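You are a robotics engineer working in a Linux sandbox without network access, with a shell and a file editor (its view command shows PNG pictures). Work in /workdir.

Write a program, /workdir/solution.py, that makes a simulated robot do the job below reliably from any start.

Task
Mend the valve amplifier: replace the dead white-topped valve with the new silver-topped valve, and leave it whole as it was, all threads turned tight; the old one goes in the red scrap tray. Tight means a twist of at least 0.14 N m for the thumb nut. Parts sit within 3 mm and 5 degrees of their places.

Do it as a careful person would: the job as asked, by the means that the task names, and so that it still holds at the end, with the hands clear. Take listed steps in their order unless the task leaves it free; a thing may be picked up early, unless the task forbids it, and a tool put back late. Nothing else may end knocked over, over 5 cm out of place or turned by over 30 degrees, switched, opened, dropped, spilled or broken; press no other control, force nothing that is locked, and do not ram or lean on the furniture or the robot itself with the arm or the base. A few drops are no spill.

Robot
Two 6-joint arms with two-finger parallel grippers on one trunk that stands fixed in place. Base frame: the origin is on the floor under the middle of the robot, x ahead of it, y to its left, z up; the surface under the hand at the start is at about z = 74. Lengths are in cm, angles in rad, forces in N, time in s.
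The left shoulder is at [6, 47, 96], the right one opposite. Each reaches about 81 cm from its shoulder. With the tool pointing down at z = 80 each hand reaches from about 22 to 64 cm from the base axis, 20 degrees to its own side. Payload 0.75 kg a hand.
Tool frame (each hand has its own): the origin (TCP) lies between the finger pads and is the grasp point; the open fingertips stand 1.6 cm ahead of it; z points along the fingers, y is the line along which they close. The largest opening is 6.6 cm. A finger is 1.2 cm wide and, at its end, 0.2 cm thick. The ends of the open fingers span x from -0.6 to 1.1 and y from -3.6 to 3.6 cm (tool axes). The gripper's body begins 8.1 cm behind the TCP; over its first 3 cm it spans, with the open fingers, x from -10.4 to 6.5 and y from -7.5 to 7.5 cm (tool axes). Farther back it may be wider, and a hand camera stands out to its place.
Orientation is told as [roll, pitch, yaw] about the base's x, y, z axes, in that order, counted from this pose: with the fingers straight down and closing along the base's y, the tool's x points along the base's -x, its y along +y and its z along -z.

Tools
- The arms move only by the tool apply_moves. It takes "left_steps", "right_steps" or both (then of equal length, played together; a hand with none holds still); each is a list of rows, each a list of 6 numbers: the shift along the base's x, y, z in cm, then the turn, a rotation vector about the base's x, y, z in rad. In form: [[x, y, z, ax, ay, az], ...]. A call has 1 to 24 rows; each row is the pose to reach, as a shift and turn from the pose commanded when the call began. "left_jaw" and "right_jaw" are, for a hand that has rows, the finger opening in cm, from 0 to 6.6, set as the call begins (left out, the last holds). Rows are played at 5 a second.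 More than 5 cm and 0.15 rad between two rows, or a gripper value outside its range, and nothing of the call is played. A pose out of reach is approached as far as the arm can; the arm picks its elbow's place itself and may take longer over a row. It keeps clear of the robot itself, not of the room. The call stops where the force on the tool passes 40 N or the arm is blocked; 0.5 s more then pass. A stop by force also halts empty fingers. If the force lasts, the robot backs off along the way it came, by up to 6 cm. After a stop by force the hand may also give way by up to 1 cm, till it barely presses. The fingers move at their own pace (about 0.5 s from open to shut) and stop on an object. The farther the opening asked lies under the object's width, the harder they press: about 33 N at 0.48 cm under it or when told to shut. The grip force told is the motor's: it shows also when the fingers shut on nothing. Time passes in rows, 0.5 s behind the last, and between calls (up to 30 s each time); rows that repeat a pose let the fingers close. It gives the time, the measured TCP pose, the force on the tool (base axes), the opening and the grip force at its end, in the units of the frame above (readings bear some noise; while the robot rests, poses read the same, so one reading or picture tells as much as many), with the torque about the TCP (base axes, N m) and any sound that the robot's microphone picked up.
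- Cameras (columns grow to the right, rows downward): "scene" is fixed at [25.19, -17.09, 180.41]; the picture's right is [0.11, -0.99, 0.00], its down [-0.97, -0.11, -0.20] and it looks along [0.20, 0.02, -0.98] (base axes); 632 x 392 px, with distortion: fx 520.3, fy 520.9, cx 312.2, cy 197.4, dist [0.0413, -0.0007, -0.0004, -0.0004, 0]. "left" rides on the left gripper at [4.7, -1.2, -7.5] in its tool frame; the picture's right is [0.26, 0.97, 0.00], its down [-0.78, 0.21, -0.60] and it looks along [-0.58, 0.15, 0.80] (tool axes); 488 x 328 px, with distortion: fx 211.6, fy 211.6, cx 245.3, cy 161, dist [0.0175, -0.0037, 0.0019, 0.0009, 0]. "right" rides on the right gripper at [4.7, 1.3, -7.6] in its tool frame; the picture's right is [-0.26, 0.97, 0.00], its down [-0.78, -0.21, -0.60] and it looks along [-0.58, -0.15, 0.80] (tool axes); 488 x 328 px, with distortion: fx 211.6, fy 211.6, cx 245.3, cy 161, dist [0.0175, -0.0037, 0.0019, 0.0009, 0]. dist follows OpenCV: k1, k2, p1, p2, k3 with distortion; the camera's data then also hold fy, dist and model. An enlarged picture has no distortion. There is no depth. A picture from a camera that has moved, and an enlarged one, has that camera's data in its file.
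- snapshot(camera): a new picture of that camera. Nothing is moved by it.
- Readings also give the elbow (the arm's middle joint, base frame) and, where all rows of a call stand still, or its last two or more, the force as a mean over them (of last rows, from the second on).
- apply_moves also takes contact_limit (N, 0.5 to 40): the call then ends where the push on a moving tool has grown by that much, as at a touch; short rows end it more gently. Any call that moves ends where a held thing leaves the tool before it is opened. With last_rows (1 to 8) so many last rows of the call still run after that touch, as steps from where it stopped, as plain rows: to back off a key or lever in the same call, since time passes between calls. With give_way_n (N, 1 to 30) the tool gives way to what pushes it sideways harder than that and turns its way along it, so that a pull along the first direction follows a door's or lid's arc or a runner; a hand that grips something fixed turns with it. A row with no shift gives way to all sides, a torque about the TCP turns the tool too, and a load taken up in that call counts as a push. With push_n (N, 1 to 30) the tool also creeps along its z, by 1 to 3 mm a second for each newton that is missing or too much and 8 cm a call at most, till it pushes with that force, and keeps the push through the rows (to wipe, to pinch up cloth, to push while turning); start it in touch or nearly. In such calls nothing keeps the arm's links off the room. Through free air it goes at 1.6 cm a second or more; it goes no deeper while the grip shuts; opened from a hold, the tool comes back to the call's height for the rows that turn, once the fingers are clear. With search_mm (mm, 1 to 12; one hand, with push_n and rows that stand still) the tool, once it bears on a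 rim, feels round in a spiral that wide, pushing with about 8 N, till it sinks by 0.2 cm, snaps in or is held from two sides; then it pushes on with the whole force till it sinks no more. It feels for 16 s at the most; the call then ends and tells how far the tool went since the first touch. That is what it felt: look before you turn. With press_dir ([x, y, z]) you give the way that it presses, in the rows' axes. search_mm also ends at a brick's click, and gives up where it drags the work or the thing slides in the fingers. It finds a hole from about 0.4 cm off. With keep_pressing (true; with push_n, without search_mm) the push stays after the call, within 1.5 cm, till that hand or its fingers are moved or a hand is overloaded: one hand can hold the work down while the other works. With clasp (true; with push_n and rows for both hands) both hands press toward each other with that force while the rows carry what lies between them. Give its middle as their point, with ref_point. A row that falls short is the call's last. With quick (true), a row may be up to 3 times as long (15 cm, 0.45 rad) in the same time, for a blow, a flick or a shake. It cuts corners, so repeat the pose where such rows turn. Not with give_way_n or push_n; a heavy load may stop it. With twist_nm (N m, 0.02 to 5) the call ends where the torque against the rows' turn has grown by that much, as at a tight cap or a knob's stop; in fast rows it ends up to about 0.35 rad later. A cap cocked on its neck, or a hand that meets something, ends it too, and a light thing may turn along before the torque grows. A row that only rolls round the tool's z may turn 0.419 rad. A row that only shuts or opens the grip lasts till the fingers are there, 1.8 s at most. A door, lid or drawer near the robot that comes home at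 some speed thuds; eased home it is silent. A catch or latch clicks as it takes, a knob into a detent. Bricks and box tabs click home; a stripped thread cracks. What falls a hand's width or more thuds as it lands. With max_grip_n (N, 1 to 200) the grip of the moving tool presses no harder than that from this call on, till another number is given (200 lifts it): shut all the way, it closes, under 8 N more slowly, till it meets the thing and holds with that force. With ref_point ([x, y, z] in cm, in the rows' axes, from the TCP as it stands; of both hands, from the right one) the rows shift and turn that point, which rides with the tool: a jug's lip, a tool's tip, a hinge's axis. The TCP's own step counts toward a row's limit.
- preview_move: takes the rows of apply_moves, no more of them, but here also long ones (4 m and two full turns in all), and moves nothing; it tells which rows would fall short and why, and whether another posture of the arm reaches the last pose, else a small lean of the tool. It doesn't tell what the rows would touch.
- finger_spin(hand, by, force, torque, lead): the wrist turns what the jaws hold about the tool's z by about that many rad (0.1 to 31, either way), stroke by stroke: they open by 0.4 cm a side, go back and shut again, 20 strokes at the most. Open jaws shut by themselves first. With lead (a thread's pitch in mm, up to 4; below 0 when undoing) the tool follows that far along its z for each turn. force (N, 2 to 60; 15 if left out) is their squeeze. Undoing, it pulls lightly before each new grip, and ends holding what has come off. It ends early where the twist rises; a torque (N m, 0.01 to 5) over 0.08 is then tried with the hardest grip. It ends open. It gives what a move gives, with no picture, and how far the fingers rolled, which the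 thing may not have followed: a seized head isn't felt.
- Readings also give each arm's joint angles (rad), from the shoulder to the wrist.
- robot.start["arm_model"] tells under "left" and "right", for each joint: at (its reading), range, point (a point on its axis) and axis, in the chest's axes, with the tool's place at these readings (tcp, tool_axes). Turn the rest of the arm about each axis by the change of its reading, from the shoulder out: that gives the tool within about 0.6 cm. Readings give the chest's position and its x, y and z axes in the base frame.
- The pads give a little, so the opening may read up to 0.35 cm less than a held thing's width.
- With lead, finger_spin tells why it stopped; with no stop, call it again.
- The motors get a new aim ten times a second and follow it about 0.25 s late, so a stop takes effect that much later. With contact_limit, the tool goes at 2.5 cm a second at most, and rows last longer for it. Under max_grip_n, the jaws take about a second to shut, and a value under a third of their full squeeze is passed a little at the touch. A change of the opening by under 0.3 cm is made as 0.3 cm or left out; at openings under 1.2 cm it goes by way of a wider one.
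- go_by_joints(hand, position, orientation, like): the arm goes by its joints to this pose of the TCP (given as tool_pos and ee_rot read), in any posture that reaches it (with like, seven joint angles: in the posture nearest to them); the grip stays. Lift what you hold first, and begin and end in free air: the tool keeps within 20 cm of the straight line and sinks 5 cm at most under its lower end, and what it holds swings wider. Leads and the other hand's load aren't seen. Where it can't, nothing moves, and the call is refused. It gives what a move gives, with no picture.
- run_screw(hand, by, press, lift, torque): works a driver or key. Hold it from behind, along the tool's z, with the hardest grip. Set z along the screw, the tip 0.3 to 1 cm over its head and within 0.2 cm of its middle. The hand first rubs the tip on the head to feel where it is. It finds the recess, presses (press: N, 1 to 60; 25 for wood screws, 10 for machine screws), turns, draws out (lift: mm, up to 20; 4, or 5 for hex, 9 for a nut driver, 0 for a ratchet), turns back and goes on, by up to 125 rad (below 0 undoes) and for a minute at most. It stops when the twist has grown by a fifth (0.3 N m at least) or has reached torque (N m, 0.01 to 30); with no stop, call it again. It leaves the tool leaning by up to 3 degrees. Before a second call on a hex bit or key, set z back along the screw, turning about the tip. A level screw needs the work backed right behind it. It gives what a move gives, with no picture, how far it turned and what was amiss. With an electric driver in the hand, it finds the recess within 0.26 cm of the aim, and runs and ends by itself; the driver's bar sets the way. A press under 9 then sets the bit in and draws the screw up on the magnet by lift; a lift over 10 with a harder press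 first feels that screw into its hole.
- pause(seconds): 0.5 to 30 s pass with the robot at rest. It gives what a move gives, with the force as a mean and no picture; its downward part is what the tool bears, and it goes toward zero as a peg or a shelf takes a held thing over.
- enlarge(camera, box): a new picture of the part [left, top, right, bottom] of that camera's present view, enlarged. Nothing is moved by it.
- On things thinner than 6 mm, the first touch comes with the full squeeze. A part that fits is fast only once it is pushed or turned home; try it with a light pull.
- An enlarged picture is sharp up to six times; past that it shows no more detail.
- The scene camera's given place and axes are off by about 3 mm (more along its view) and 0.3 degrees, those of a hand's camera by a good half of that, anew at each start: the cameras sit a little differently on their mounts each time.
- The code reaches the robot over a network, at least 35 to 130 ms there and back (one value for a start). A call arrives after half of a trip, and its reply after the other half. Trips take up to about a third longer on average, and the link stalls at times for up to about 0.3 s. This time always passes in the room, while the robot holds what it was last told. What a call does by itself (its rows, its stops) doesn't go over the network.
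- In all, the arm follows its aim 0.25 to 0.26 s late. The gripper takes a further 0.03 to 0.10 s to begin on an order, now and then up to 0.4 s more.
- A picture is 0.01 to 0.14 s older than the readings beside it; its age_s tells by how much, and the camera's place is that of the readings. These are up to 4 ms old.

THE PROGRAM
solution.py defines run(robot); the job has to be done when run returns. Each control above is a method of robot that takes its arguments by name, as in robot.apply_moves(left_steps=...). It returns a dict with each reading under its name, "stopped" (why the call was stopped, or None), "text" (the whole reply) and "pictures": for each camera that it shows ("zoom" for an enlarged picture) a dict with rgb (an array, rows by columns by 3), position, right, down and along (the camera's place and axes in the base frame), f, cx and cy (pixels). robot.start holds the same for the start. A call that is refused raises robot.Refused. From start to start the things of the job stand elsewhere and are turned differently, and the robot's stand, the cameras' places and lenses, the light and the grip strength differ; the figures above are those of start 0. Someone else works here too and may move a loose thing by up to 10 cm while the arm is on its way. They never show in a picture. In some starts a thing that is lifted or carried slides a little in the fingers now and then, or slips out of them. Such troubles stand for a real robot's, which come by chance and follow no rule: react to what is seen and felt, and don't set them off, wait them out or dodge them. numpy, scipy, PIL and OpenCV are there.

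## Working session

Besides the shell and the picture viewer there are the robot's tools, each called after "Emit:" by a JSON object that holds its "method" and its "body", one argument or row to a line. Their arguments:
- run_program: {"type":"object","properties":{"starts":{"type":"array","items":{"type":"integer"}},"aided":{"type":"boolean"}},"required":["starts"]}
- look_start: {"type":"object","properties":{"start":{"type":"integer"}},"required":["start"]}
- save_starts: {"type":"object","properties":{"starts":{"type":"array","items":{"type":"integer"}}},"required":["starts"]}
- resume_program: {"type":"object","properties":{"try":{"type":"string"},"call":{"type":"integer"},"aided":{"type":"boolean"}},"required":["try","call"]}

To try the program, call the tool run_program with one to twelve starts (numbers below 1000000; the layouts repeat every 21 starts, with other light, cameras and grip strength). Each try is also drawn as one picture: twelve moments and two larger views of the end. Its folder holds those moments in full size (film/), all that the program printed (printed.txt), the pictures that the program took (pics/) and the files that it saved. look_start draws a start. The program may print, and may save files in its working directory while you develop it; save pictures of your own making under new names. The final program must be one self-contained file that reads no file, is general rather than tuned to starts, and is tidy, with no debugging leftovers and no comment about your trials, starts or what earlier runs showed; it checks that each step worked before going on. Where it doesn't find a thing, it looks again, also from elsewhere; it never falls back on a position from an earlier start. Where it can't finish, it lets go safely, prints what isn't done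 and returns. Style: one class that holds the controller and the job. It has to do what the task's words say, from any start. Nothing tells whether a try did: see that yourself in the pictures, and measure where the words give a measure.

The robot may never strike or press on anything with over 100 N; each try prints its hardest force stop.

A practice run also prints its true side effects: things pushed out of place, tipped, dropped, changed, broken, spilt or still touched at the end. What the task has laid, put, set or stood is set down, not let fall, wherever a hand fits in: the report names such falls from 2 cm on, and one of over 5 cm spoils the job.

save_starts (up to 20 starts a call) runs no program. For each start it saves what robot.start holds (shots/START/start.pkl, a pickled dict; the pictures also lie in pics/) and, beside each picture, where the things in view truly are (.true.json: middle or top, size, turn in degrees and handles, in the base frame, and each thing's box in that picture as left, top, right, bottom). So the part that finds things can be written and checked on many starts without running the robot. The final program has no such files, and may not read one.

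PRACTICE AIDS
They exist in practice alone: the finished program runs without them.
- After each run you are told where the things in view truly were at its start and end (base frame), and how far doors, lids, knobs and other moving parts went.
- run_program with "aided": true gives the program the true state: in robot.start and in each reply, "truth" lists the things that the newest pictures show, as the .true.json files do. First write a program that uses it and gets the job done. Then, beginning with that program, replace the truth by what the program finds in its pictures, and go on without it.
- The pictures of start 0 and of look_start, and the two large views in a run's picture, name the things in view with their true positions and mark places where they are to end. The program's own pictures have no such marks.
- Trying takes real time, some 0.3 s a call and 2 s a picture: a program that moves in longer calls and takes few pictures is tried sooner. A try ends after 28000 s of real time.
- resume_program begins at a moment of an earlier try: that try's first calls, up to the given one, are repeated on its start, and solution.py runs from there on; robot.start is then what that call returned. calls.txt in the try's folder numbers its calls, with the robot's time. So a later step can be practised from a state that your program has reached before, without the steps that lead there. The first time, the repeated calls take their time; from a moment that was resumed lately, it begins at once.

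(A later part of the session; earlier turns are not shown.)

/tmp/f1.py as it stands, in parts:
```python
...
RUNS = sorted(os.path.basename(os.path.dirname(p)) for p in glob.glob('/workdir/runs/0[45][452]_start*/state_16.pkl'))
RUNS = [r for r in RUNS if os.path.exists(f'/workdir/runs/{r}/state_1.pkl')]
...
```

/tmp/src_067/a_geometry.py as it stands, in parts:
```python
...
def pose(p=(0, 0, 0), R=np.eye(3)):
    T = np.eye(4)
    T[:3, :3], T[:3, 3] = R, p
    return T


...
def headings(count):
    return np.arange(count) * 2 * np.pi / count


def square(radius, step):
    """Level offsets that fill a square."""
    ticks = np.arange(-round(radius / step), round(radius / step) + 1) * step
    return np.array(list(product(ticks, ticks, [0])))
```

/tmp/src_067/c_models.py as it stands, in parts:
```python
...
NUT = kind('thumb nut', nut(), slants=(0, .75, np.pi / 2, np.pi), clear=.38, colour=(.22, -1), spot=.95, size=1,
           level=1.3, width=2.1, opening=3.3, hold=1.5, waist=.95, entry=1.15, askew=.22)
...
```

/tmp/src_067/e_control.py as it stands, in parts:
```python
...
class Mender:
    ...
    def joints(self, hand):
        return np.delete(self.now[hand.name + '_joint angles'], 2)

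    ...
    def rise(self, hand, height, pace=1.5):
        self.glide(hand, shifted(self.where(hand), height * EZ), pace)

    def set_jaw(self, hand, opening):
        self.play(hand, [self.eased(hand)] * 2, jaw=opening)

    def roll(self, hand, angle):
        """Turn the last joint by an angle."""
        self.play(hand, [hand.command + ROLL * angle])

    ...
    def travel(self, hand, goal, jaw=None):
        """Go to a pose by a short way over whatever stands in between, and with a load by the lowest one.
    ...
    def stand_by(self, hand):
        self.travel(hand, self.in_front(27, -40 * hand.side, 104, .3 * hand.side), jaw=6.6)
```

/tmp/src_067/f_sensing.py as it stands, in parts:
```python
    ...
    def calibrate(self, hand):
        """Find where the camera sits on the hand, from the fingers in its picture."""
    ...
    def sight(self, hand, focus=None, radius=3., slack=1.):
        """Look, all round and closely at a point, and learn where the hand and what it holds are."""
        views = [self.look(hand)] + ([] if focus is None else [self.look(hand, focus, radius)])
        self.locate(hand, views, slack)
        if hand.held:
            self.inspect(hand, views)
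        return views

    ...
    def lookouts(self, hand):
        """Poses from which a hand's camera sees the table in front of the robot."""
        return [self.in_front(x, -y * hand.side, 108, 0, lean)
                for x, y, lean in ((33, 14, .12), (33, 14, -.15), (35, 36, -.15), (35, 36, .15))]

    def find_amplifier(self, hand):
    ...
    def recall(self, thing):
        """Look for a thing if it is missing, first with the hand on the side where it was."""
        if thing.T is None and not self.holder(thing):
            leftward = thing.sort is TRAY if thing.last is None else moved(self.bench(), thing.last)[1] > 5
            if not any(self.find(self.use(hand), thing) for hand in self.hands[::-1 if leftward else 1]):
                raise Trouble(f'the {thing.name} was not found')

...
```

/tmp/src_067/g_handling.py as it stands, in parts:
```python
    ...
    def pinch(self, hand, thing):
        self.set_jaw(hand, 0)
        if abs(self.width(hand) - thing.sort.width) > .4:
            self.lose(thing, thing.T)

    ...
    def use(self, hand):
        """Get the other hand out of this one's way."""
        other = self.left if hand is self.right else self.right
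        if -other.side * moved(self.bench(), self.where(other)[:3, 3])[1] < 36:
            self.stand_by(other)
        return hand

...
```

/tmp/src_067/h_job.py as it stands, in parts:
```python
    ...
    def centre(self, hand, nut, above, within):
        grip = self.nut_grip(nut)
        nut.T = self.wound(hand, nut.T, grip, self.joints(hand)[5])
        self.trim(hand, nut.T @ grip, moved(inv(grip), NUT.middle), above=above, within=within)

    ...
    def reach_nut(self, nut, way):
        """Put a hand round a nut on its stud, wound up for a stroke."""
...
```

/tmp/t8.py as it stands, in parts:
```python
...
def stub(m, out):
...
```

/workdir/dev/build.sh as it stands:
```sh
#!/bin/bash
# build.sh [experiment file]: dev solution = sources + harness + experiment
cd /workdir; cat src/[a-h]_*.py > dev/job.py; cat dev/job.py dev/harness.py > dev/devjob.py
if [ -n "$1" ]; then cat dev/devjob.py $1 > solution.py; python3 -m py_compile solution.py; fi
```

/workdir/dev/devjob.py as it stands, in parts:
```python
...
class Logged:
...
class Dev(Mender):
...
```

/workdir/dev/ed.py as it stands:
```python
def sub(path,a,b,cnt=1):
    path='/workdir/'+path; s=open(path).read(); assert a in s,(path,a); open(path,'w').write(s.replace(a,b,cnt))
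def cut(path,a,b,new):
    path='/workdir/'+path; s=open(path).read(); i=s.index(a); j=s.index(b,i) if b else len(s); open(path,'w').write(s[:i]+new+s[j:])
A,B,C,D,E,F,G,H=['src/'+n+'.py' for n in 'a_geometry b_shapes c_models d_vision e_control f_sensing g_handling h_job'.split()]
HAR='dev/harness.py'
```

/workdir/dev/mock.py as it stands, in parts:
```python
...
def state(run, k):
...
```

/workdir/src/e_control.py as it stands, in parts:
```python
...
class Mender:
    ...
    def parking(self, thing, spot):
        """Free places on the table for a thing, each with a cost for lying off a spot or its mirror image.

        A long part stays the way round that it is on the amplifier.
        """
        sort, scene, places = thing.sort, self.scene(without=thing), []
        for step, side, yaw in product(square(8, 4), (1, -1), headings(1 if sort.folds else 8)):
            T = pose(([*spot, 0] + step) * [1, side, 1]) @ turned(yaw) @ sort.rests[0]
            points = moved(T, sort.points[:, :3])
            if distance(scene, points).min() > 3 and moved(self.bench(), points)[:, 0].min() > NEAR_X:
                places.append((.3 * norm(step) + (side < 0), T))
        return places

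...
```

View /tmp/m.png

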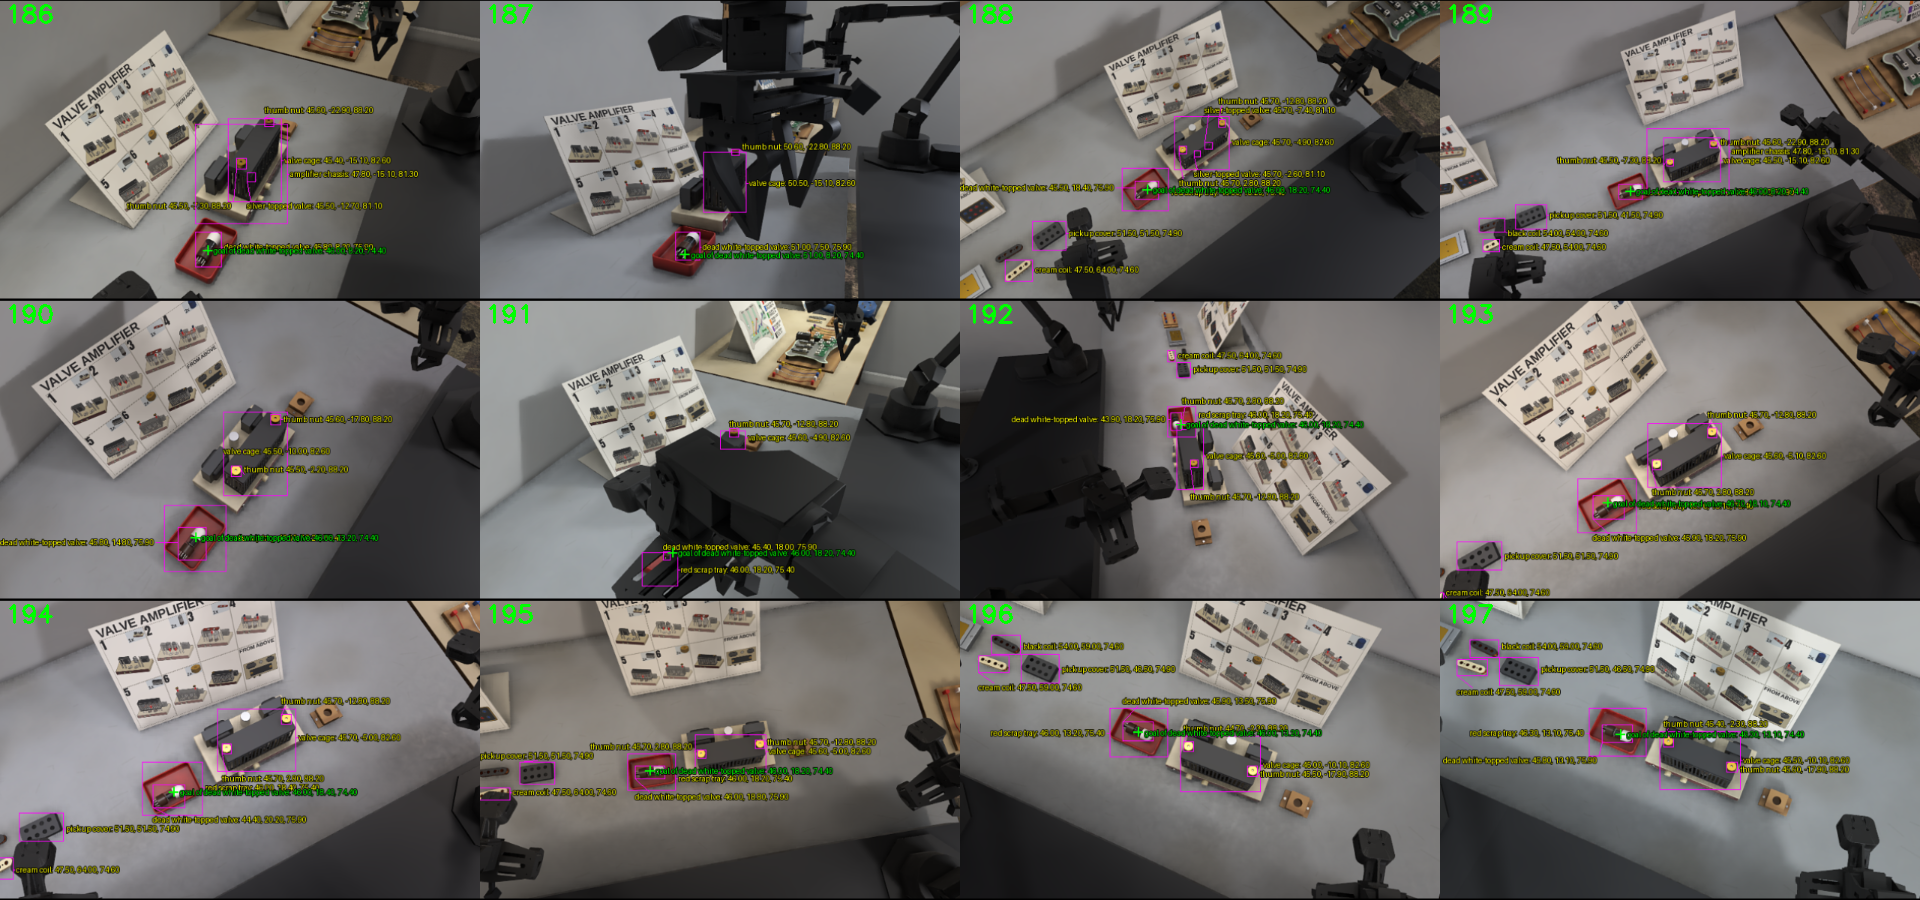

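Emit:
{"method": "run_program", "body": {
  "starts": [198,199,200,201,202,203,204,205,206,207,208,209]
}}

```text
start 198: the program ran to its end; ended at 1156 s after 846 calls; force stops 0; side effects: none; picture: runs/068_start198/film.png
truly, at the start (base frame, cm): valve cage middle [45.7, -10.0, 82.6], turned -90.0 degrees; silver-topped valve middle [45.7, -7.6, 81.1], turned -90.0 degrees; silver-topped valve middle [51.1, -30.2, 75.5], turned -53.0 degrees; thumb nut middle [45.7, -2.2, 88.2], turned -90.0 degrees; thumb nut middle [45.7, -17.8, 88.2], turned -90.0 degrees; dead white-topped valve middle [45.7, -12.4, 81.1], turned -90.0 degrees; amp scrap top [46.0, 13.2, 74.4], turned -90.0 degrees; amplifier chassis middle [47.9, -10.0, 81.3], turned -90.0 degrees; red scrap tray middle [46.0, 13.2, 75.4], turned -90.0 degrees
truly, at the end (base frame, cm): valve cage middle [46.1, -9.0, 82.6], turned -94.0 degrees; silver-topped valve middle [45.9, -11.5, 81.1], turned -4.0 degrees; thumb nut middle [46.6, -1.3, 88.2], turned 71.0 degrees; amp scrap top [46.0, 13.2, 74.4], turned -90.0 degrees; pickup cover middle [51.5, 46.5, 74.9], turned -90.0 degrees; cream coil middle [47.5, 59.0, 74.6], turned -86.0 degrees; red scrap tray middle [46.0, 13.2, 75.4], turned -90.0 degrees; black coil middle [54.0, 59.0, 74.6], turned -93.0 degrees
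Trouble: the right arm was stopped (stopped in row 5 (right hand): the held thing left the tool; the commanded pose is now the measured one).
The amplifier is mended.

start 199: the program ran to its end; ended at 1128 s after 840 calls; force stops 0; side effects: none; picture: runs/068_start199/film.png
truly, at the start (base frame, cm): valve cage middle [45.7, -5.0, 82.6], turned -90.0 degrees; silver-topped valve middle [45.7, -2.6, 81.1], turned -90.0 degrees; silver-topped valve middle [53.1, -35.3, 75.5], turned 24.0 degrees; thumb nut middle [45.7, 2.8, 88.2], turned -90.0 degrees; thumb nut middle [45.7, -12.8, 88.2], turned -90.0 degrees; dead white-topped valve middle [45.7, -7.4, 81.1], turned -90.0 degrees; amp scrap top [46.0, 18.2, 74.4], turned -90.0 degrees; red scrap tray middle [46.0, 18.2, 75.4], turned -90.0 degrees; amplifier chassis middle [48.0, -5.0, 81.3], turned -90.0 degrees
truly, at the end (base frame, cm): valve cage middle [45.5, -5.0, 82.6], turned -90.0 degrees; silver-topped valve middle [45.6, -2.6, 81.1], turned -90.0 degrees; thumb nut middle [45.6, 2.8, 88.2], turned 108.0 degrees; thumb nut middle [45.7, -12.8, 88.2], turned 0.0 degrees; dead white-topped valve middle [43.8, 18.1, 75.9], turned -178.0 degrees; amp scrap top [46.0, 18.2, 74.4], turned -90.0 degrees; pickup cover middle [51.5, 51.5, 74.9], turned -90.0 degrees; red scrap tray middle [46.0, 18.2, 75.4], turned -90.0 degrees; cream coil middle [47.5, 64.0, 74.6], turned -86.0 degrees
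Trouble: the new valve is not where it was.
The amplifier is mended.

start 200: the program ran to its end; ended at 1046 s after 817 calls; force stops 0; side effects: none; picture: runs/068_start200/film.png
truly, at the start (base frame, cm): valve cage middle [45.7, -15.0, 82.6], turned -90.0 degrees; silver-topped valve middle [45.7, -12.6, 81.1], turned -90.0 degrees; silver-topped valve middle [57.2, -36.2, 75.5], turned 98.0 degrees; thumb nut middle [45.7, -7.2, 88.2], turned -90.0 degrees; thumb nut middle [45.7, -22.8, 88.2], turned -90.0 degrees; dead white-topped valve middle [45.7, -17.4, 81.1], turned -90.0 degrees; amp scrap top [46.0, 8.2, 74.4], turned -90.0 degrees; red scrap tray middle [46.0, 8.2, 75.4], turned -90.0 degrees; amplifier chassis middle [47.9, -15.0, 81.3], turned -90.0 degrees
truly, at the end (base frame, cm): valve cage middle [45.5, -15.1, 82.6], turned -90.0 degrees; silver-topped valve middle [45.6, -12.6, 81.1], turned -90.0 degrees; thumb nut middle [45.6, -7.2, 88.2], turned -1.0 degrees; thumb nut middle [45.6, -22.8, 88.2], turned -45.0 degrees; dead white-topped valve middle [45.6, 8.0, 75.9], turned -176.0 degrees; amp scrap top [46.0, 8.2, 74.4], turned -90.0 degrees; pickup cover middle [51.5, 41.5, 74.9], turned -90.0 degrees; cream coil middle [47.5, 54.0, 74.6], turned -86.0 degrees; black coil middle [54.0, 54.0, 74.6], turned -93.0 degrees; amplifier chassis middle [47.9, -15.0, 81.3], turned -90.0 degrees
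The amplifier is mended.

start 201: the program ran to its end; ended at 1220 s after 930 calls; force stops 0; side effects: none; picture: runs/068_start201/film.png
truly, at the start (base frame, cm): valve cage middle [45.7, -5.0, 82.6], turned -90.0 degrees; silver-topped valve middle [45.7, -2.6, 81.1], turned -90.0 degrees; silver-topped valve middle [32.3, 1.4, 75.5], turned -62.0 degrees; thumb nut middle [45.7, 2.8, 88.2], turned -90.0 degrees; thumb nut middle [45.7, -12.8, 88.2], turned -90.0 degrees; dead white-topped valve middle [45.7, -7.4, 81.1], turned -90.0 degrees; amp scrap top [46.0, 18.2, 74.4], turned -90.0 degrees; red scrap tray middle [46.0, 18.2, 75.4], turned -90.0 degrees; amplifier chassis middle [47.9, -5.0, 81.3], turned -90.0 degrees
truly, at the end (base frame, cm): valve cage middle [45.5, -5.0, 82.6], turned -90.0 degrees; silver-topped valve middle [45.6, -7.4, 81.1], turned 47.0 degrees; thumb nut middle [45.6, 2.8, 88.2], turned 12.0 degrees; thumb nut middle [45.6, -12.8, 88.2], turned -2.0 degrees; dead white-topped valve middle [45.9, 19.9, 75.9], turned -180.0 degrees; amp scrap top [46.0, 18.2, 74.4], turned -90.0 degrees; pickup cover middle [51.5, 51.5, 74.9], turned -90.0 degrees; red scrap tray middle [46.0, 18.2, 75.4], turned -90.0 degrees; cream coil middle [47.5, 64.0, 74.6], turned -86.0 degrees
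The amplifier is mended.

start 202: the program ran to its end; ended at 1034 s after 794 calls; force stops 0; side effects: none; picture: runs/068_start202/film.png
truly, at the start (base frame, cm): valve cage middle [45.7, -15.0, 82.6], turned -90.0 degrees; silver-topped valve middle [45.7, -12.6, 81.1], turned -90.0 degrees; silver-topped valve middle [53.3, -35.6, 75.5], turned -55.0 degrees; thumb nut middle [45.7, -7.2, 88.2], turned -90.0 degrees; thumb nut middle [45.7, -22.8, 88.2], turned -90.0 degrees; dead white-topped valve middle [45.7, -17.4, 81.1], turned -90.0 degrees; amp scrap top [46.0, 8.2, 74.4], turned -90.0 degrees; red scrap tray middle [46.0, 8.2, 75.4], turned -90.0 degrees; amplifier chassis middle [47.9, -15.0, 81.3], turned -90.0 degrees
truly, at the end (base frame, cm): valve cage middle [45.6, -15.1, 82.6], turned -90.0 degrees; thumb nut middle [45.7, -7.2, 88.2], turned -10.0 degrees; thumb nut middle [45.7, -22.8, 88.2], turned 0.0 degrees; dead white-topped valve middle [45.7, 8.8, 75.9], turned -178.0 degrees; amp scrap top [46.0, 8.2, 74.4], turned -90.0 degrees; pickup cover middle [51.5, 41.5, 74.9], turned -90.0 degrees; cream coil middle [47.5, 54.0, 74.6], turned -86.0 degrees; black coil middle [54.0, 54.0, 74.6], turned -93.0 degrees; amplifier chassis middle [47.9, -15.0, 81.3], turned -90.0 degrees
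Trouble: the right arm was stopped (stopped in row 9 (right hand): the held thing left the tool; the commanded pose is now the measured one).
Trouble: the right arm was stopped (stopped in row 5 (right hand): the held thing left the tool; the commanded pose is now the measured one).
The amplifier is mended.

start 203: the program ran to its end; ended at 1099 s after 793 calls; force stops 0; side effects: none; picture: runs/068_start203/film.png
truly, at the start (base frame, cm): valve cage middle [45.7, -5.0, 82.6], turned -90.0 degrees; silver-topped valve middle [45.7, -2.6, 81.1], turned -90.0 degrees; silver-topped valve middle [57.2, -26.0, 75.5], turned -81.0 degrees; thumb nut middle [45.7, 2.8, 88.2], turned -90.0 degrees; thumb nut middle [45.7, -12.8, 88.2], turned -90.0 degrees; dead white-topped valve middle [45.7, -7.4, 81.1], turned -90.0 degrees; amp scrap top [46.0, 18.2, 74.4], turned -90.0 degrees; red scrap tray middle [46.0, 18.2, 75.4], turned -90.0 degrees; amplifier chassis middle [48.0, -5.0, 81.3], turned -90.0 degrees
truly, at the end (base frame, cm): valve cage middle [45.7, -4.9, 82.6], turned -90.0 degrees; silver-topped valve middle [45.6, -2.6, 81.1], turned -90.0 degrees; thumb nut middle [45.6, 2.8, 88.2], turned 10.0 degrees; thumb nut middle [45.6, -12.8, 88.2], turned -45.0 degrees; dead white-topped valve middle [45.2, 18.1, 75.9], turned -178.0 degrees; amp scrap top [46.0, 18.2, 74.4], turned -90.0 degrees; pickup cover middle [51.5, 51.5, 74.9], turned -90.0 degrees; red scrap tray middle [46.0, 18.2, 75.4], turned -90.0 degrees; cream coil middle [47.5, 64.0, 74.6], turned -86.0 degrees
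The amplifier is mended.

start 204: the program ran to its end; ended at 1190 s after 877 calls; force stops 0; side effects: none; picture: runs/068_start204/film.png
truly, at the start (base frame, cm): valve cage middle [50.7, -15.0, 82.6], turned -90.0 degrees; silver-topped valve middle [50.7, -12.6, 81.1], turned -90.0 degrees; silver-topped valve middle [56.6, -41.4, 75.5], turned -109.0 degrees; thumb nut middle [50.7, -7.2, 88.2], turned -90.0 degrees; thumb nut middle [50.7, -22.8, 88.2], turned -90.0 degrees; dead white-topped valve middle [50.7, -17.4, 81.1], turned -90.0 degrees; amp scrap top [51.0, 8.2, 74.4], turned -90.0 degrees; red scrap tray middle [51.0, 8.2, 75.4], turned -90.0 degrees; amplifier chassis middle [52.9, -15.0, 81.3], turned -90.0 degrees
truly, at the end (base frame, cm): valve cage middle [50.7, -15.1, 82.6], turned -90.0 degrees; silver-topped valve middle [50.7, -12.6, 81.1], turned -90.0 degrees; silver-topped valve middle [50.7, -17.4, 81.1], turned 47.0 degrees; thumb nut middle [50.7, -7.2, 88.2], turned 66.0 degrees; thumb nut middle [50.7, -22.8, 88.2], turned -6.0 degrees; dead white-topped valve middle [50.3, 9.3, 75.9], turned -176.0 degrees; amp scrap top [50.9, 8.2, 74.4], turned -90.0 degrees; cream coil middle [52.5, 54.0, 74.6], turned -86.0 degrees; pickup cover middle [56.5, 41.5, 74.9], turned -90.0 degrees
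Trouble: the right arm was stopped (stopped in row 5 (right hand): the held thing left the tool; the commanded pose is now the measured one).
The amplifier is mended.

start 205: the program ran to its end; ended at 1123 s after 843 calls; force stops 0; side effects: none; picture: runs/068_start205/film.png
truly, at the start (base frame, cm): valve cage middle [45.7, -5.0, 82.6], turned -90.0 degrees; silver-topped valve middle [45.7, -2.6, 81.1], turned -90.0 degrees; silver-topped valve middle [37.1, -33.7, 75.5], turned -41.0 degrees; thumb nut middle [45.7, 2.8, 88.2], turned -90.0 degrees; thumb nut middle [45.7, -12.8, 88.2], turned -90.0 degrees; dead white-topped valve middle [45.7, -7.4, 81.1], turned -90.0 degrees; amp scrap top [46.0, 18.2, 74.4], turned -90.0 degrees; amplifier chassis middle [48.0, -5.0, 81.3], turned -90.0 degrees; red scrap tray middle [46.0, 18.2, 75.4], turned -90.0 degrees
truly, at the end (base frame, cm): valve cage middle [45.6, -5.1, 82.6], turned -90.0 degrees; silver-topped valve middle [45.7, -2.6, 81.1], turned -90.0 degrees; silver-topped valve middle [45.7, -7.4, 81.1], turned -2.0 degrees; thumb nut middle [45.7, 2.8, 88.2], turned 106.0 degrees; thumb nut middle [45.7, -12.8, 88.2], turned -47.0 degrees; dead white-topped valve middle [46.3, 20.1, 75.9], turned -177.0 degrees; amp scrap top [46.0, 18.2, 74.4], turned -90.0 degrees; pickup cover middle [51.5, 51.5, 74.9], turned -90.0 degrees; red scrap tray middle [46.0, 18.2, 75.4], turned -90.0 degrees; cream coil middle [47.5, 64.0, 74.6], turned -86.0 degrees
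Trouble: the left nut is not where it was.
The amplifier is mended.

start 206: the program ran to its end; ended at 994 s after 715 calls; force stops 0; side effects: none; picture: runs/068_start206/film.png
truly, at the start (base frame, cm): valve cage middle [45.7, -15.0, 82.6], turned -90.0 degrees; silver-topped valve middle [45.7, -12.6, 81.1], turned -90.0 degrees; silver-topped valve middle [54.9, -38.3, 75.5], turned 155.0 degrees; thumb nut middle [45.7, -7.2, 88.2], turned -90.0 degrees; thumb nut middle [45.7, -22.8, 88.2], turned -90.0 degrees; dead white-topped valve middle [45.7, -17.4, 81.1], turned -90.0 degrees; amp scrap top [46.0, 8.2, 74.4], turned -90.0 degrees; red scrap tray middle [46.0, 8.2, 75.4], turned -90.0 degrees; amplifier chassis middle [48.0, -15.0, 81.3], turned -90.0 degrees
truly, at the end (base frame, cm): valve cage middle [45.6, -15.0, 82.6], turned -90.0 degrees; silver-topped valve middle [45.6, -17.4, 81.1], turned -2.0 degrees; thumb nut middle [45.6, -7.2, 88.2], turned 0.0 degrees; thumb nut middle [45.7, -22.8, 88.2], turned -3.0 degrees; dead white-topped valve middle [46.0, 8.0, 75.9], turned -178.0 degrees; amp scrap top [46.0, 8.2, 74.4], turned -90.0 degrees; pickup cover middle [51.5, 41.5, 74.9], turned -90.0 degrees; cream coil middle [47.5, 54.0, 74.6], turned -86.0 degrees; black coil middle [54.0, 54.0, 74.6], turned -93.0 degrees; amplifier chassis middle [47.9, -15.0, 81.3], turned -90.0 degrees
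The amplifier is mended.

start 207: the program ran to its end; ended at 1049 s after 803 calls; force stops 0; side effects: none; picture: runs/068_start207/film.png
truly, at the start (base frame, cm): valve cage middle [45.7, -15.0, 82.6], turned -90.0 degrees; silver-topped valve middle [45.7, -12.6, 81.1], turned -90.0 degrees; silver-topped valve middle [30.9, -18.3, 75.5], turned 175.0 degrees; thumb nut middle [45.7, -7.2, 88.2], turned -90.0 degrees; thumb nut middle [45.7, -22.8, 88.2], turned -90.0 degrees; dead white-topped valve middle [45.7, -17.4, 81.1], turned -90.0 degrees; amp scrap top [46.0, 8.2, 74.4], turned -90.0 degrees; red scrap tray middle [46.0, 8.2, 75.4], turned -90.0 degrees; amplifier chassis middle [47.9, -15.0, 81.3], turned -90.0 degrees
truly, at the end (base frame, cm): valve cage middle [45.7, -15.0, 82.6], turned -90.0 degrees; silver-topped valve middle [45.7, -12.6, 81.1], turned -90.0 degrees; silver-topped valve middle [45.7, -17.4, 81.2], turned 43.0 degrees; thumb nut middle [45.7, -7.2, 88.2], turned -11.0 degrees; thumb nut middle [45.7, -22.8, 88.2], turned -4.0 degrees; dead white-topped valve middle [44.9, 7.9, 75.9], turned -179.0 degrees; amp scrap top [46.0, 8.2, 74.4], turned -90.0 degrees; pickup cover middle [51.5, 41.5, 74.9], turned -90.0 degrees; cream coil middle [47.5, 54.0, 74.6], turned -86.0 degrees; black coil middle [54.0, 54.0, 74.6], turned -93.0 degrees; amplifier chassis middle [47.9, -15.0, 81.3], turned -90.0 degrees
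The amplifier is mended.

start 208: the program ran to its end; ended at 1167 s after 912 calls; force stops 0; side effects: none; picture: runs/068_start208/film.png
truly, at the start (base frame, cm): valve cage middle [50.7, -15.0, 82.6], turned -90.0 degrees; silver-topped valve middle [50.7, -12.6, 81.1], turned -90.0 degrees; silver-topped valve middle [35.5, -33.9, 75.5], turned 104.0 degrees; thumb nut middle [50.7, -7.2, 88.2], turned -90.0 degrees; thumb nut middle [50.7, -22.8, 88.2], turned -90.0 degrees; dead white-topped valve middle [50.7, -17.4, 81.1], turned -90.0 degrees; amp scrap top [51.0, 8.2, 74.4], turned -90.0 degrees; red scrap tray middle [51.0, 8.2, 75.4], turned -90.0 degrees; amplifier chassis middle [52.9, -15.0, 81.3], turned -90.0 degrees
truly, at the end (base frame, cm): valve cage middle [50.6, -15.1, 82.6], turned -90.0 degrees; silver-topped valve middle [50.7, -17.4, 81.1], turned -46.0 degrees; thumb nut middle [50.7, -7.2, 88.2], turned 71.0 degrees; thumb nut middle [50.7, -22.8, 88.2], turned -2.0 degrees; dead white-topped valve middle [50.9, 8.1, 75.9], turned -178.0 degrees; amp scrap top [51.0, 8.2, 74.4], turned -90.0 degrees; cream coil middle [52.5, 54.0, 74.6], turned -86.0 degrees; pickup cover middle [56.5, 41.5, 74.9], turned -90.0 degrees
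The amplifier is mended.

start 209: the program ran to its end; ended at 1114 s after 797 calls; force stops 0; side effects: none; picture: runs/068_start209/film.png
truly, at the start (base frame, cm): valve cage middle [45.7, -5.0, 82.6], turned -90.0 degrees; silver-topped valve middle [45.7, -2.6, 81.1], turned -90.0 degrees; silver-topped valve middle [35.2, 2.1, 75.5], turned -29.0 degrees; thumb nut middle [45.7, 2.8, 88.2], turned -90.0 degrees; thumb nut middle [45.7, -12.8, 88.2], turned -90.0 degrees; dead white-topped valve middle [45.7, -7.4, 81.1], turned -90.0 degrees; amp scrap top [46.0, 18.2, 74.4], turned -90.0 degrees; red scrap tray middle [46.0, 18.2, 75.4], turned -90.0 degrees; amplifier chassis middle [47.9, -5.0, 81.3], turned -90.0 degrees
truly, at the end (base frame, cm): valve cage middle [45.6, -5.0, 82.6], turned -90.0 degrees; silver-topped valve middle [45.7, -2.6, 81.1], turned -90.0 degrees; silver-topped valve middle [45.7, -7.4, 81.1], turned -91.0 degrees; thumb nut middle [45.7, 2.8, 88.2], turned 117.0 degrees; thumb nut middle [45.7, -12.8, 88.2], turned -2.0 degrees; dead white-topped valve middle [45.7, 18.9, 75.9], turned -180.0 degrees; amp scrap top [46.0, 18.2, 74.4], turned -90.0 degrees; pickup cover middle [51.5, 51.5, 74.9], turned -90.0 degrees; red scrap tray middle [46.0, 18.2, 75.4], turned -90.0 degrees; cream coil middle [47.5, 64.0, 74.6], turned -86.0 degrees
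The amplifier is mended.
```

View /workdir/runs/068_start198/film.png

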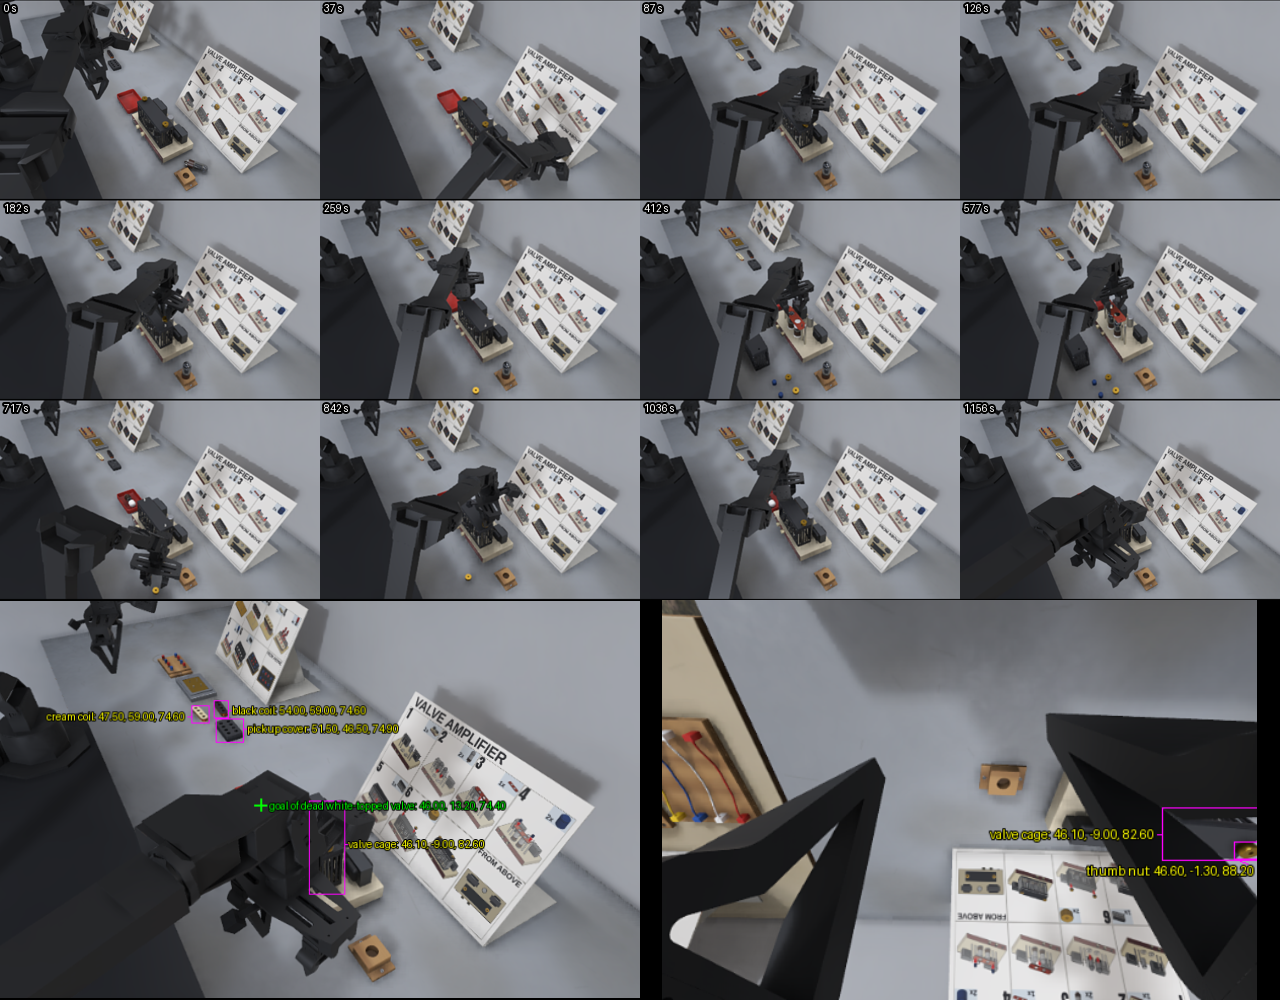

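```bash
cd /workdir; grep -n go_by runs/068_start198/calls.txt | tr '\n' ';'; ls runs/068_start198/pics/*zoom.png | sed 's/.*pics.//; s/_zoom.png//' | tr '\n' ' ' | cut -c1-900; ls runs/068_start198/film
```

```text
1:1 0.8 s go_by_joints;4:4 5.0 s go_by_joints;732:732 1013.8 s go_by_joints;734:734 1015.8 s go_by_joints;003 007 009 010 012 013 014 015 018 020 021 025 026 043 044 049 050 059 064 069 070 075 076 141 144 152 153 157 158 213 217 225 226 229 230 245 252 253 255 256 266 274 275 278 279 290 298 299 302 303 312 321 322 325 327 328 338 341 342 358 359 361 370 371 374 375 389 390 394 395 408 412 416 417 420 421 436 437 441 442 456 460 464 465 467 468 480 481 485 486 492 496 500 501 504 505 516 517 521 522 528 532 536 537 539 540 552 553 557 558 566 570 574 575 578 579 590 591 595 596 609 687 688 701 702 707 708 722 792 793 
00_0s.png
01_37s.png
02_87s.png
03_126s.png
04_182s.png
05_259s.png
06_412s.png
07_577s.png
08_717s.png
09_842s.png
10_1036s.png
11_1156s.png
```

```bash
cd /workdir; for s in 187 196 197; do echo -n "$s: "; grep go_by runs/067_start$s/calls.txt | tail -n +3 | tr '\n' ';'; echo; done; for s in 202 204; do echo -n "$s: "; grep go_by runs/068_start$s/calls.txt | tail -n +3 | tr '\n' ';'; echo; done; awk 'NR>=676 && NR<=760' runs/068_start198/calls.txt | awk '{printf "%s:%.1f%s ", $1,$2-p,substr($4,1,1); p=$2} END{print ""}'; cat > /tmp/peek.py <<'EOF'
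def run(robot):
    r = robot.start
    print({k: r[k] for k in r if k.startswith('right_')})
EOF
cp solution.py /tmp/final_067.py; cp /tmp/peek.py solution.py
```

```text
187: 187 312.1 s go_by_joints;189 314.1 s go_by_joints;
196: 217 350.9 s go_by_joints;219 353.0 s go_by_joints;
197: 251 394.8 s go_by_joints;253 396.7 s go_by_joints;
202: 412 564.7 s go_by_joints;414 566.7 s go_by_joints;435 587.6 s go_by_joints;437 589.5 s go_by_joints;
204: 475 666.4 s go_by_joints;477 668.4 s go_by_joints;
676:919.4a 677:1.6a 678:0.9a 679:3.8a 680:1.2a 681:1.1a 682:1.6a 683:3.8a 684:1.1a 685:1.6a 686:0.8a 687:1.0a 688:1.7a 689:1.0a 690:3.8a 691:1.6a 692:1.1a 693:1.8a 694:1.2a 695:1.7a 696:3.8a 697:1.2a 698:1.8a 699:1.1a 700:1.6a 701:1.2a 702:1.5a 703:1.0a 704:3.9a 705:2.0a 706:1.1a 707:1.6a 708:3.8a 709:1.2a 710:1.5a 711:1.2a 712:1.6a 713:0.9a 714:3.9a 715:1.8a 716:1.4a 717:1.6a 718:3.8a 719:1.2a 720:1.7a 721:1.2a 722:1.6a 723:1.2a 724:1.5a 725:1.2a 726:1.8a 727:0.8a 728:0.9a 729:1.0a 730:1.7a 731:1.0a 732:0.7g 733:1.2a 734:0.8g 735:2.6a 736:0.0e 737:0.1e 738:2.2a 739:1.6a 740:0.7a 741:1.0a 742:1.0a 743:1.1a 744:2.0a 745:0.8a 746:0.7a 747:1.0a 748:3.8a 749:2.0a 750:1.4a 751:2.1a 752:3.8a 753:0.8a 754:0.9a 755:1.5a 756:2.1a 757:1.2a 758:1.9a 759:0.8a 760:0.8a 
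```

Emit:
{"method": "resume_program", "body": {
  "try": "068_start198",
  "call": 731
}}

```text
start 198: the program ran to its end; ended at 1013 s after 0 calls; force stops 0; side effects: amp nut0 is still touched; picture: runs/069_start198/film.png
truly, at the start (base frame, cm): valve cage middle [45.7, -10.0, 82.6], turned -90.0 degrees; silver-topped valve middle [45.7, -7.6, 81.1], turned -90.0 degrees; silver-topped valve middle [51.1, -30.2, 75.5], turned -53.0 degrees; thumb nut middle [45.7, -2.2, 88.2], turned -90.0 degrees; thumb nut middle [45.7, -17.8, 88.2], turned -90.0 degrees; dead white-topped valve middle [45.7, -12.4, 81.1], turned -90.0 degrees; amp scrap top [46.0, 13.2, 74.4], turned -90.0 degrees; amplifier chassis middle [47.9, -10.0, 81.3], turned -90.0 degrees; red scrap tray middle [46.0, 13.2, 75.4], turned -90.0 degrees
truly, at the end (base frame, cm): valve cage middle [46.1, -9.0, 82.6], turned -94.0 degrees; silver-topped valve middle [45.9, -11.5, 81.1], turned -4.0 degrees; thumb nut middle [46.6, -1.3, 88.4], turned -146.0 degrees; thumb nut middle [45.6, -16.9, 88.2], turned -57.0 degrees; dead white-topped valve middle [45.6, 13.5, 75.9], turned -178.0 degrees; amp scrap top [46.0, 13.2, 74.4], turned -90.0 degrees; amplifier chassis middle [48.3, -9.2, 81.3], turned -94.0 degrees; red scrap tray middle [46.0, 13.2, 75.4], turned -90.0 degrees; amplifier leaflet middle [73.0, -19.1, 87.3], turned -90.0 degrees; pickup cover middle [51.5, 46.5, 74.9], turned -90.0 degrees; cream coil middle [47.5, 59.0, 74.6], turned -86.0 degrees; black coil middle [54.0, 59.0, 74.6], turned -93.0 degrees
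{'right_tool_pos': [44.61, -1.29, 90.12], 'right_ee_rot': [-0.11, 0.031, 2.585], 'right_contact_force': [-2.0, -1.6, -5.1], 'right_torque': [0.02, -0.12, -0.02], 'right_grip_width': 1.21, 'right_gripper_force': 0.1, 'right_joint angles': [0.874, 0.93, 0.0, 0.614, -0.016, 1.484, -1.712], 'right_elbow': [23.7, -25.79, 109.18]}
```

```bash
cd /workdir; cat > /tmp/xt.py <<'EOF'
def run(robot):
    for name in 'left', 'right':
        robot.start['pictures'][name] = robot.snapshot(camera=name)['pictures'][name]
    s = Dev(Logged(robot))
    for h in s.left, s.right: s.stand_by(h); s.calibrate(h)
    s.find_amplifier(s.right); s.recall(s.things['block'])
    for name in 'right nut', 'left nut':
        nut = s.things[name]; hand = s.reach_nut(nut, 1); s.sight(hand); s.centre(hand, nut, 0, .008)
        s.twists = []
        for _ in range(6): s.roll(hand, hand.side * .03)
        free = np.mean(s.twists[2:]); s.twists = []
        s.pinch(hand, nut); q0 = s.joints(hand)[5]
        while len(s.twists) < 25 and not (len(s.twists) > 1 and np.mean(s.twists[-2:]) - free > .145): s.roll(hand, hand.side * .015)
        print(name, hand.name, 'free', round(free, 3), 'net', (np.array(s.twists) - free).round(2), 'rolled deg', round(np.degrees(s.joints(hand)[5] - q0), 1))
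        s.set_jaw(hand, NUT.opening); s.rise(hand, 4)
    s.use(s.right); s.travel(s.right, s.lookouts(s.right)[0], jaw=6.6)
EOF
dev/build.sh /tmp/xt.py; tail -n1 runs/068_start198/calls.txt runs/067_start196/calls.txt runs/067_start194/calls.txt runs/068_start208/calls.txt
```

```text
==> runs/068_start198/calls.txt <==
846 1155.7 s apply_moves

==> runs/067_start196/calls.txt <==
820 1146.3 s apply_moves

==> runs/067_start194/calls.txt <==
843 1114.7 s apply_moves

==> runs/068_start208/calls.txt <==
912 1166.7 s apply_moves
```

Emit:
{"method": "resume_program", "body": {
  "try": "068_start198",
  "call": 846
}}

```text
start 198: the program ran to its end; ended at 1221 s after 60 calls; force stops 0; side effects: none; picture: runs/070_start198/film.png
truly, at the start (base frame, cm): valve cage middle [45.7, -10.0, 82.6], turned -90.0 degrees; silver-topped valve middle [45.7, -7.6, 81.1], turned -90.0 degrees; silver-topped valve middle [51.1, -30.2, 75.5], turned -53.0 degrees; thumb nut middle [45.7, -2.2, 88.2], turned -90.0 degrees; thumb nut middle [45.7, -17.8, 88.2], turned -90.0 degrees; dead white-topped valve middle [45.7, -12.4, 81.1], turned -90.0 degrees; amp scrap top [46.0, 13.2, 74.4], turned -90.0 degrees; amplifier chassis middle [47.9, -10.0, 81.3], turned -90.0 degrees; red scrap tray middle [46.0, 13.2, 75.4], turned -90.0 degrees
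truly, at the end (base frame, cm): valve cage middle [46.1, -9.0, 82.6], turned -94.0 degrees; silver-topped valve middle [46.2, -6.7, 81.1], turned -94.0 degrees; silver-topped valve middle [45.9, -11.5, 81.1], turned -4.0 degrees; thumb nut middle [46.6, -1.3, 88.2], turned 70.0 degrees; thumb nut middle [45.6, -16.9, 88.2], turned -57.0 degrees; dead white-topped valve middle [45.6, 13.5, 75.9], turned -178.0 degrees; amp scrap top [46.0, 13.2, 74.4], turned -90.0 degrees; amplifier chassis middle [48.3, -9.3, 81.3], turned -94.0 degrees; pickup cover middle [51.5, 46.5, 74.9], turned -90.0 degrees; cream coil middle [47.5, 59.0, 74.6], turned -86.0 degrees; red scrap tray middle [46.0, 13.2, 75.4], turned -90.0 degrees
right nut right free 0.02 net [0.11 0.18 0.32] rolled deg 0.7
left nut right free 0.024 net [0.07 0.15 0.3 ] rolled deg 0.9
```

Emit:
{"method": "resume_program", "body": {
  "try": "067_start194",
  "call": 843
}}

```text
start 194: the program ran to its end; ended at 1194 s after 64 calls; force stops 1, the hardest at 44 N; side effects: none; picture: runs/071_start194/film.png
truly, at the start (base frame, cm): valve cage middle [45.7, -5.0, 82.6], turned -90.0 degrees; silver-topped valve middle [45.7, -2.6, 81.1], turned -90.0 degrees; silver-topped valve middle [58.5, -30.5, 75.5], turned 99.0 degrees; thumb nut middle [45.7, 2.8, 88.2], turned -90.0 degrees; thumb nut middle [45.7, -12.8, 88.2], turned -90.0 degrees; dead white-topped valve middle [45.7, -7.4, 81.1], turned -90.0 degrees; amp scrap top [46.0, 18.2, 74.4], turned -90.0 degrees; red scrap tray middle [46.0, 18.2, 75.4], turned -90.0 degrees; amplifier chassis middle [47.9, -5.0, 81.3], turned -90.0 degrees
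truly, at the end (base frame, cm): valve cage middle [45.7, -5.0, 82.6], turned -90.0 degrees; silver-topped valve middle [45.7, -2.6, 81.1], turned -90.0 degrees; silver-topped valve middle [45.7, -7.4, 81.1], turned -47.0 degrees; thumb nut middle [45.7, 2.8, 88.2], turned 109.0 degrees; thumb nut middle [45.7, -12.8, 88.2], turned -48.0 degrees; dead white-topped valve middle [44.4, 20.2, 75.9], turned 180.0 degrees; amp scrap top [46.0, 18.4, 74.4], turned -90.0 degrees; amplifier chassis middle [47.9, -5.0, 81.3], turned -90.0 degrees; pickup cover middle [51.5, 51.5, 74.9], turned -90.0 degrees; red scrap tray middle [46.0, 18.4, 75.4], turned -90.0 degrees; cream coil middle [47.5, 64.0, 74.6], turned -86.0 degrees
right nut right free -0.026 net [0.12 0.2 ] rolled deg 0.5
left nut left free 0.024 net [0.07 0.22] rolled deg -0.1
```

```bash
cd /workdir; cp /tmp/final_067.py solution.py; cmp solution.py runs/068_start209/solution.py && echo same; grep -n "def square" -A5 src/a_geometry.py; cat > /tmp/f5.py <<'EOF'
"""A nut lies at random in front of the amplifier; can the rest be parked and fetched again?"""
from f1 import *
def go(seed):
    rng = np.random.default_rng(seed); run = RUNS[rng.integers(len(RUNS))]; m = state(run, 4); out = []; stub(m, out)
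    for h in m.hands: h.balked = []
    nut = m.things['left nut']; nut.T = pose([rng.uniform(-21, -8), rng.uniform(-14, 10), 0]); info = f'{seed} {run[4:]} {nut.T[:2, 3].round()} bench {m.state[42:44].round()}'
    steps = m.steps(); t = time.time()
    try:
        for k in 4, 5, 6, 7: steps[k][1](*steps[k][2:])
        for k in 11, 12, 13, 14, 15, 16:
            try: steps[k][1](*steps[k][2:])
            except Stop: th = m.things[steps[k][2]]; th.T, th.fitted = th.seat, True
    except Trouble as e: return f'FAIL {k} {e} {info} ' + '; '.join(out)[-100:]
    return f'OK {info} {time.time()-t:.0f}s ' + '; '.join(o for o in out if 'cage' in o)
if __name__ == '__main__':
    from multiprocessing import Pool
    with Pool(2) as p: rs = p.map(go, range(int(sys.argv[1])), 1)
    print(sum(r.startswith('OK') for r in rs), 'of', len(rs))
    for r in rs:
        if not r.startswith('OK') or len(sys.argv) > 2: print(r[:170])
EOF
cd /tmp; time timeout 560 python3 f5.py 40
```

```text
same
90:def square(radius, step):
91-    """Level offsets that fill a square."""
92-    ticks = np.arange(-round(radius / step), round(radius / step) + 1) * step
93-    return np.array(list(product(ticks, ticks, [0])))
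94-
95-
32 of 40
FAIL 4 no grip 9 start141 [-17.   0.] bench [ 51. -15.] inf
FAIL 4 no grip 11 start121 [-15.   0.] bench [46. -5.] inf
FAIL 4 no grip 14 start122 [-16.   3.] bench [ 47. -15.] inf
FAIL 4 no grip 17 start152 [-19.  -1.] bench [45. -5.] inf
FAIL 4 no grip 21 start137 [-13.   3.] bench [ 46. -15.] inf
FAIL 4 no grip 24 start140 [-16.  -0.] bench [46. -5.] inf
FAIL 4 no grip 29 start159 [-14.  -2.] bench [45. -5.] inf
FAIL 4 no grip 38 start126 [-18.   3.] bench [ 46. -15.] inf
real	1m31.432s
user	2m37.214s
sys	0m19.925s
```

```bash
cd /workdir; python3 - <<'EOF'
import sys; sys.path.insert(0, 'dev')
from ed import *
sub(E, '''        A long part stays the way round that it is on the amplifier.
        """
        sort, scene, places = thing.sort, self.scene(without=thing), []
        for step, side, yaw in product(square(8, 4), (1, -1), headings(1 if sort.folds else 8)):
''', '''        A long part stays the way round that it is on the amplifier, and may have to go farther for room.
        """
        sort, scene, places = thing.sort, self.scene(without=thing), []
        radius, yaws = (20, [0]) if sort.folds else (8, headings(8))
        for step, side, yaw in product(square(radius, 4), (1, -1), yaws):
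''')
EOF
dev/build.sh; cd /tmp; time timeout 560 python3 f5.py 40 v | cut -c1-120 | awk 'NR==1 || /FAIL/ || !/\[-17\. +-?[0-9]\.\] slant/' | head -30
```

```text
40 of 40
OK 2 start156 [-17.   6.] bench [ 46. -10.] 4s cage by right to [-17. -10.] slant 0.0
OK 3 start155 [-18.   5.] bench [ 46. -10.] 4s cage by right to [-17. -10.] slant 0.0
OK 5 start150 [-10.  -2.] bench [45. -5.] 3s cage by right to [-17.  10.] slant 0.0
OK 6 start142 [-17.  -5.] bench [46. -5.] 4s cage by right to [-17.  10.] slant 0.0
OK 9 start141 [-17.   0.] bench [ 51. -15.] 4s cage by right to [-17.  14.] slant 0.0
OK 10 start154 [-18.   6.] bench [ 46. -10.] 3s cage by right to [-13.  -6.] slant 0.0
OK 11 start121 [-15.   0.] bench [46. -5.] 4s cage by right to [-17.  14.] slant 0.0
OK 14 start122 [-16.   3.] bench [ 47. -15.] 4s cage by right to [-17.  18.] slant 0.0
OK 17 start152 [-19.  -1.] bench [45. -5.] 4s cage by right to [-17.  14.] slant 0.0
OK 21 start137 [-13.   3.] bench [ 46. -15.] 4s cage by right to [-17.  18.] slant 0.0
OK 24 start140 [-16.  -0.] bench [46. -5.] 4s cage by right to [-17.  14.] slant 0.0
OK 29 start159 [-14.  -2.] bench [45. -5.] 4s cage by right to [-17.  14.] slant 0.0
OK 31 start146 [-20.   2.] bench [46. -4.] 4s cage by right to [-13.   2.] slant 0.0
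OK 32 start157 [-14.  -5.] bench [46. -5.] 4s cage by right to [-17.  10.] slant 0.0
OK 38 start126 [-18.   3.] bench [ 46. -15.] 4s cage by right to [-17.  18.] slant 0.0
real	1m45.433s
user	3m2.851s
sys	0m24.792s
```

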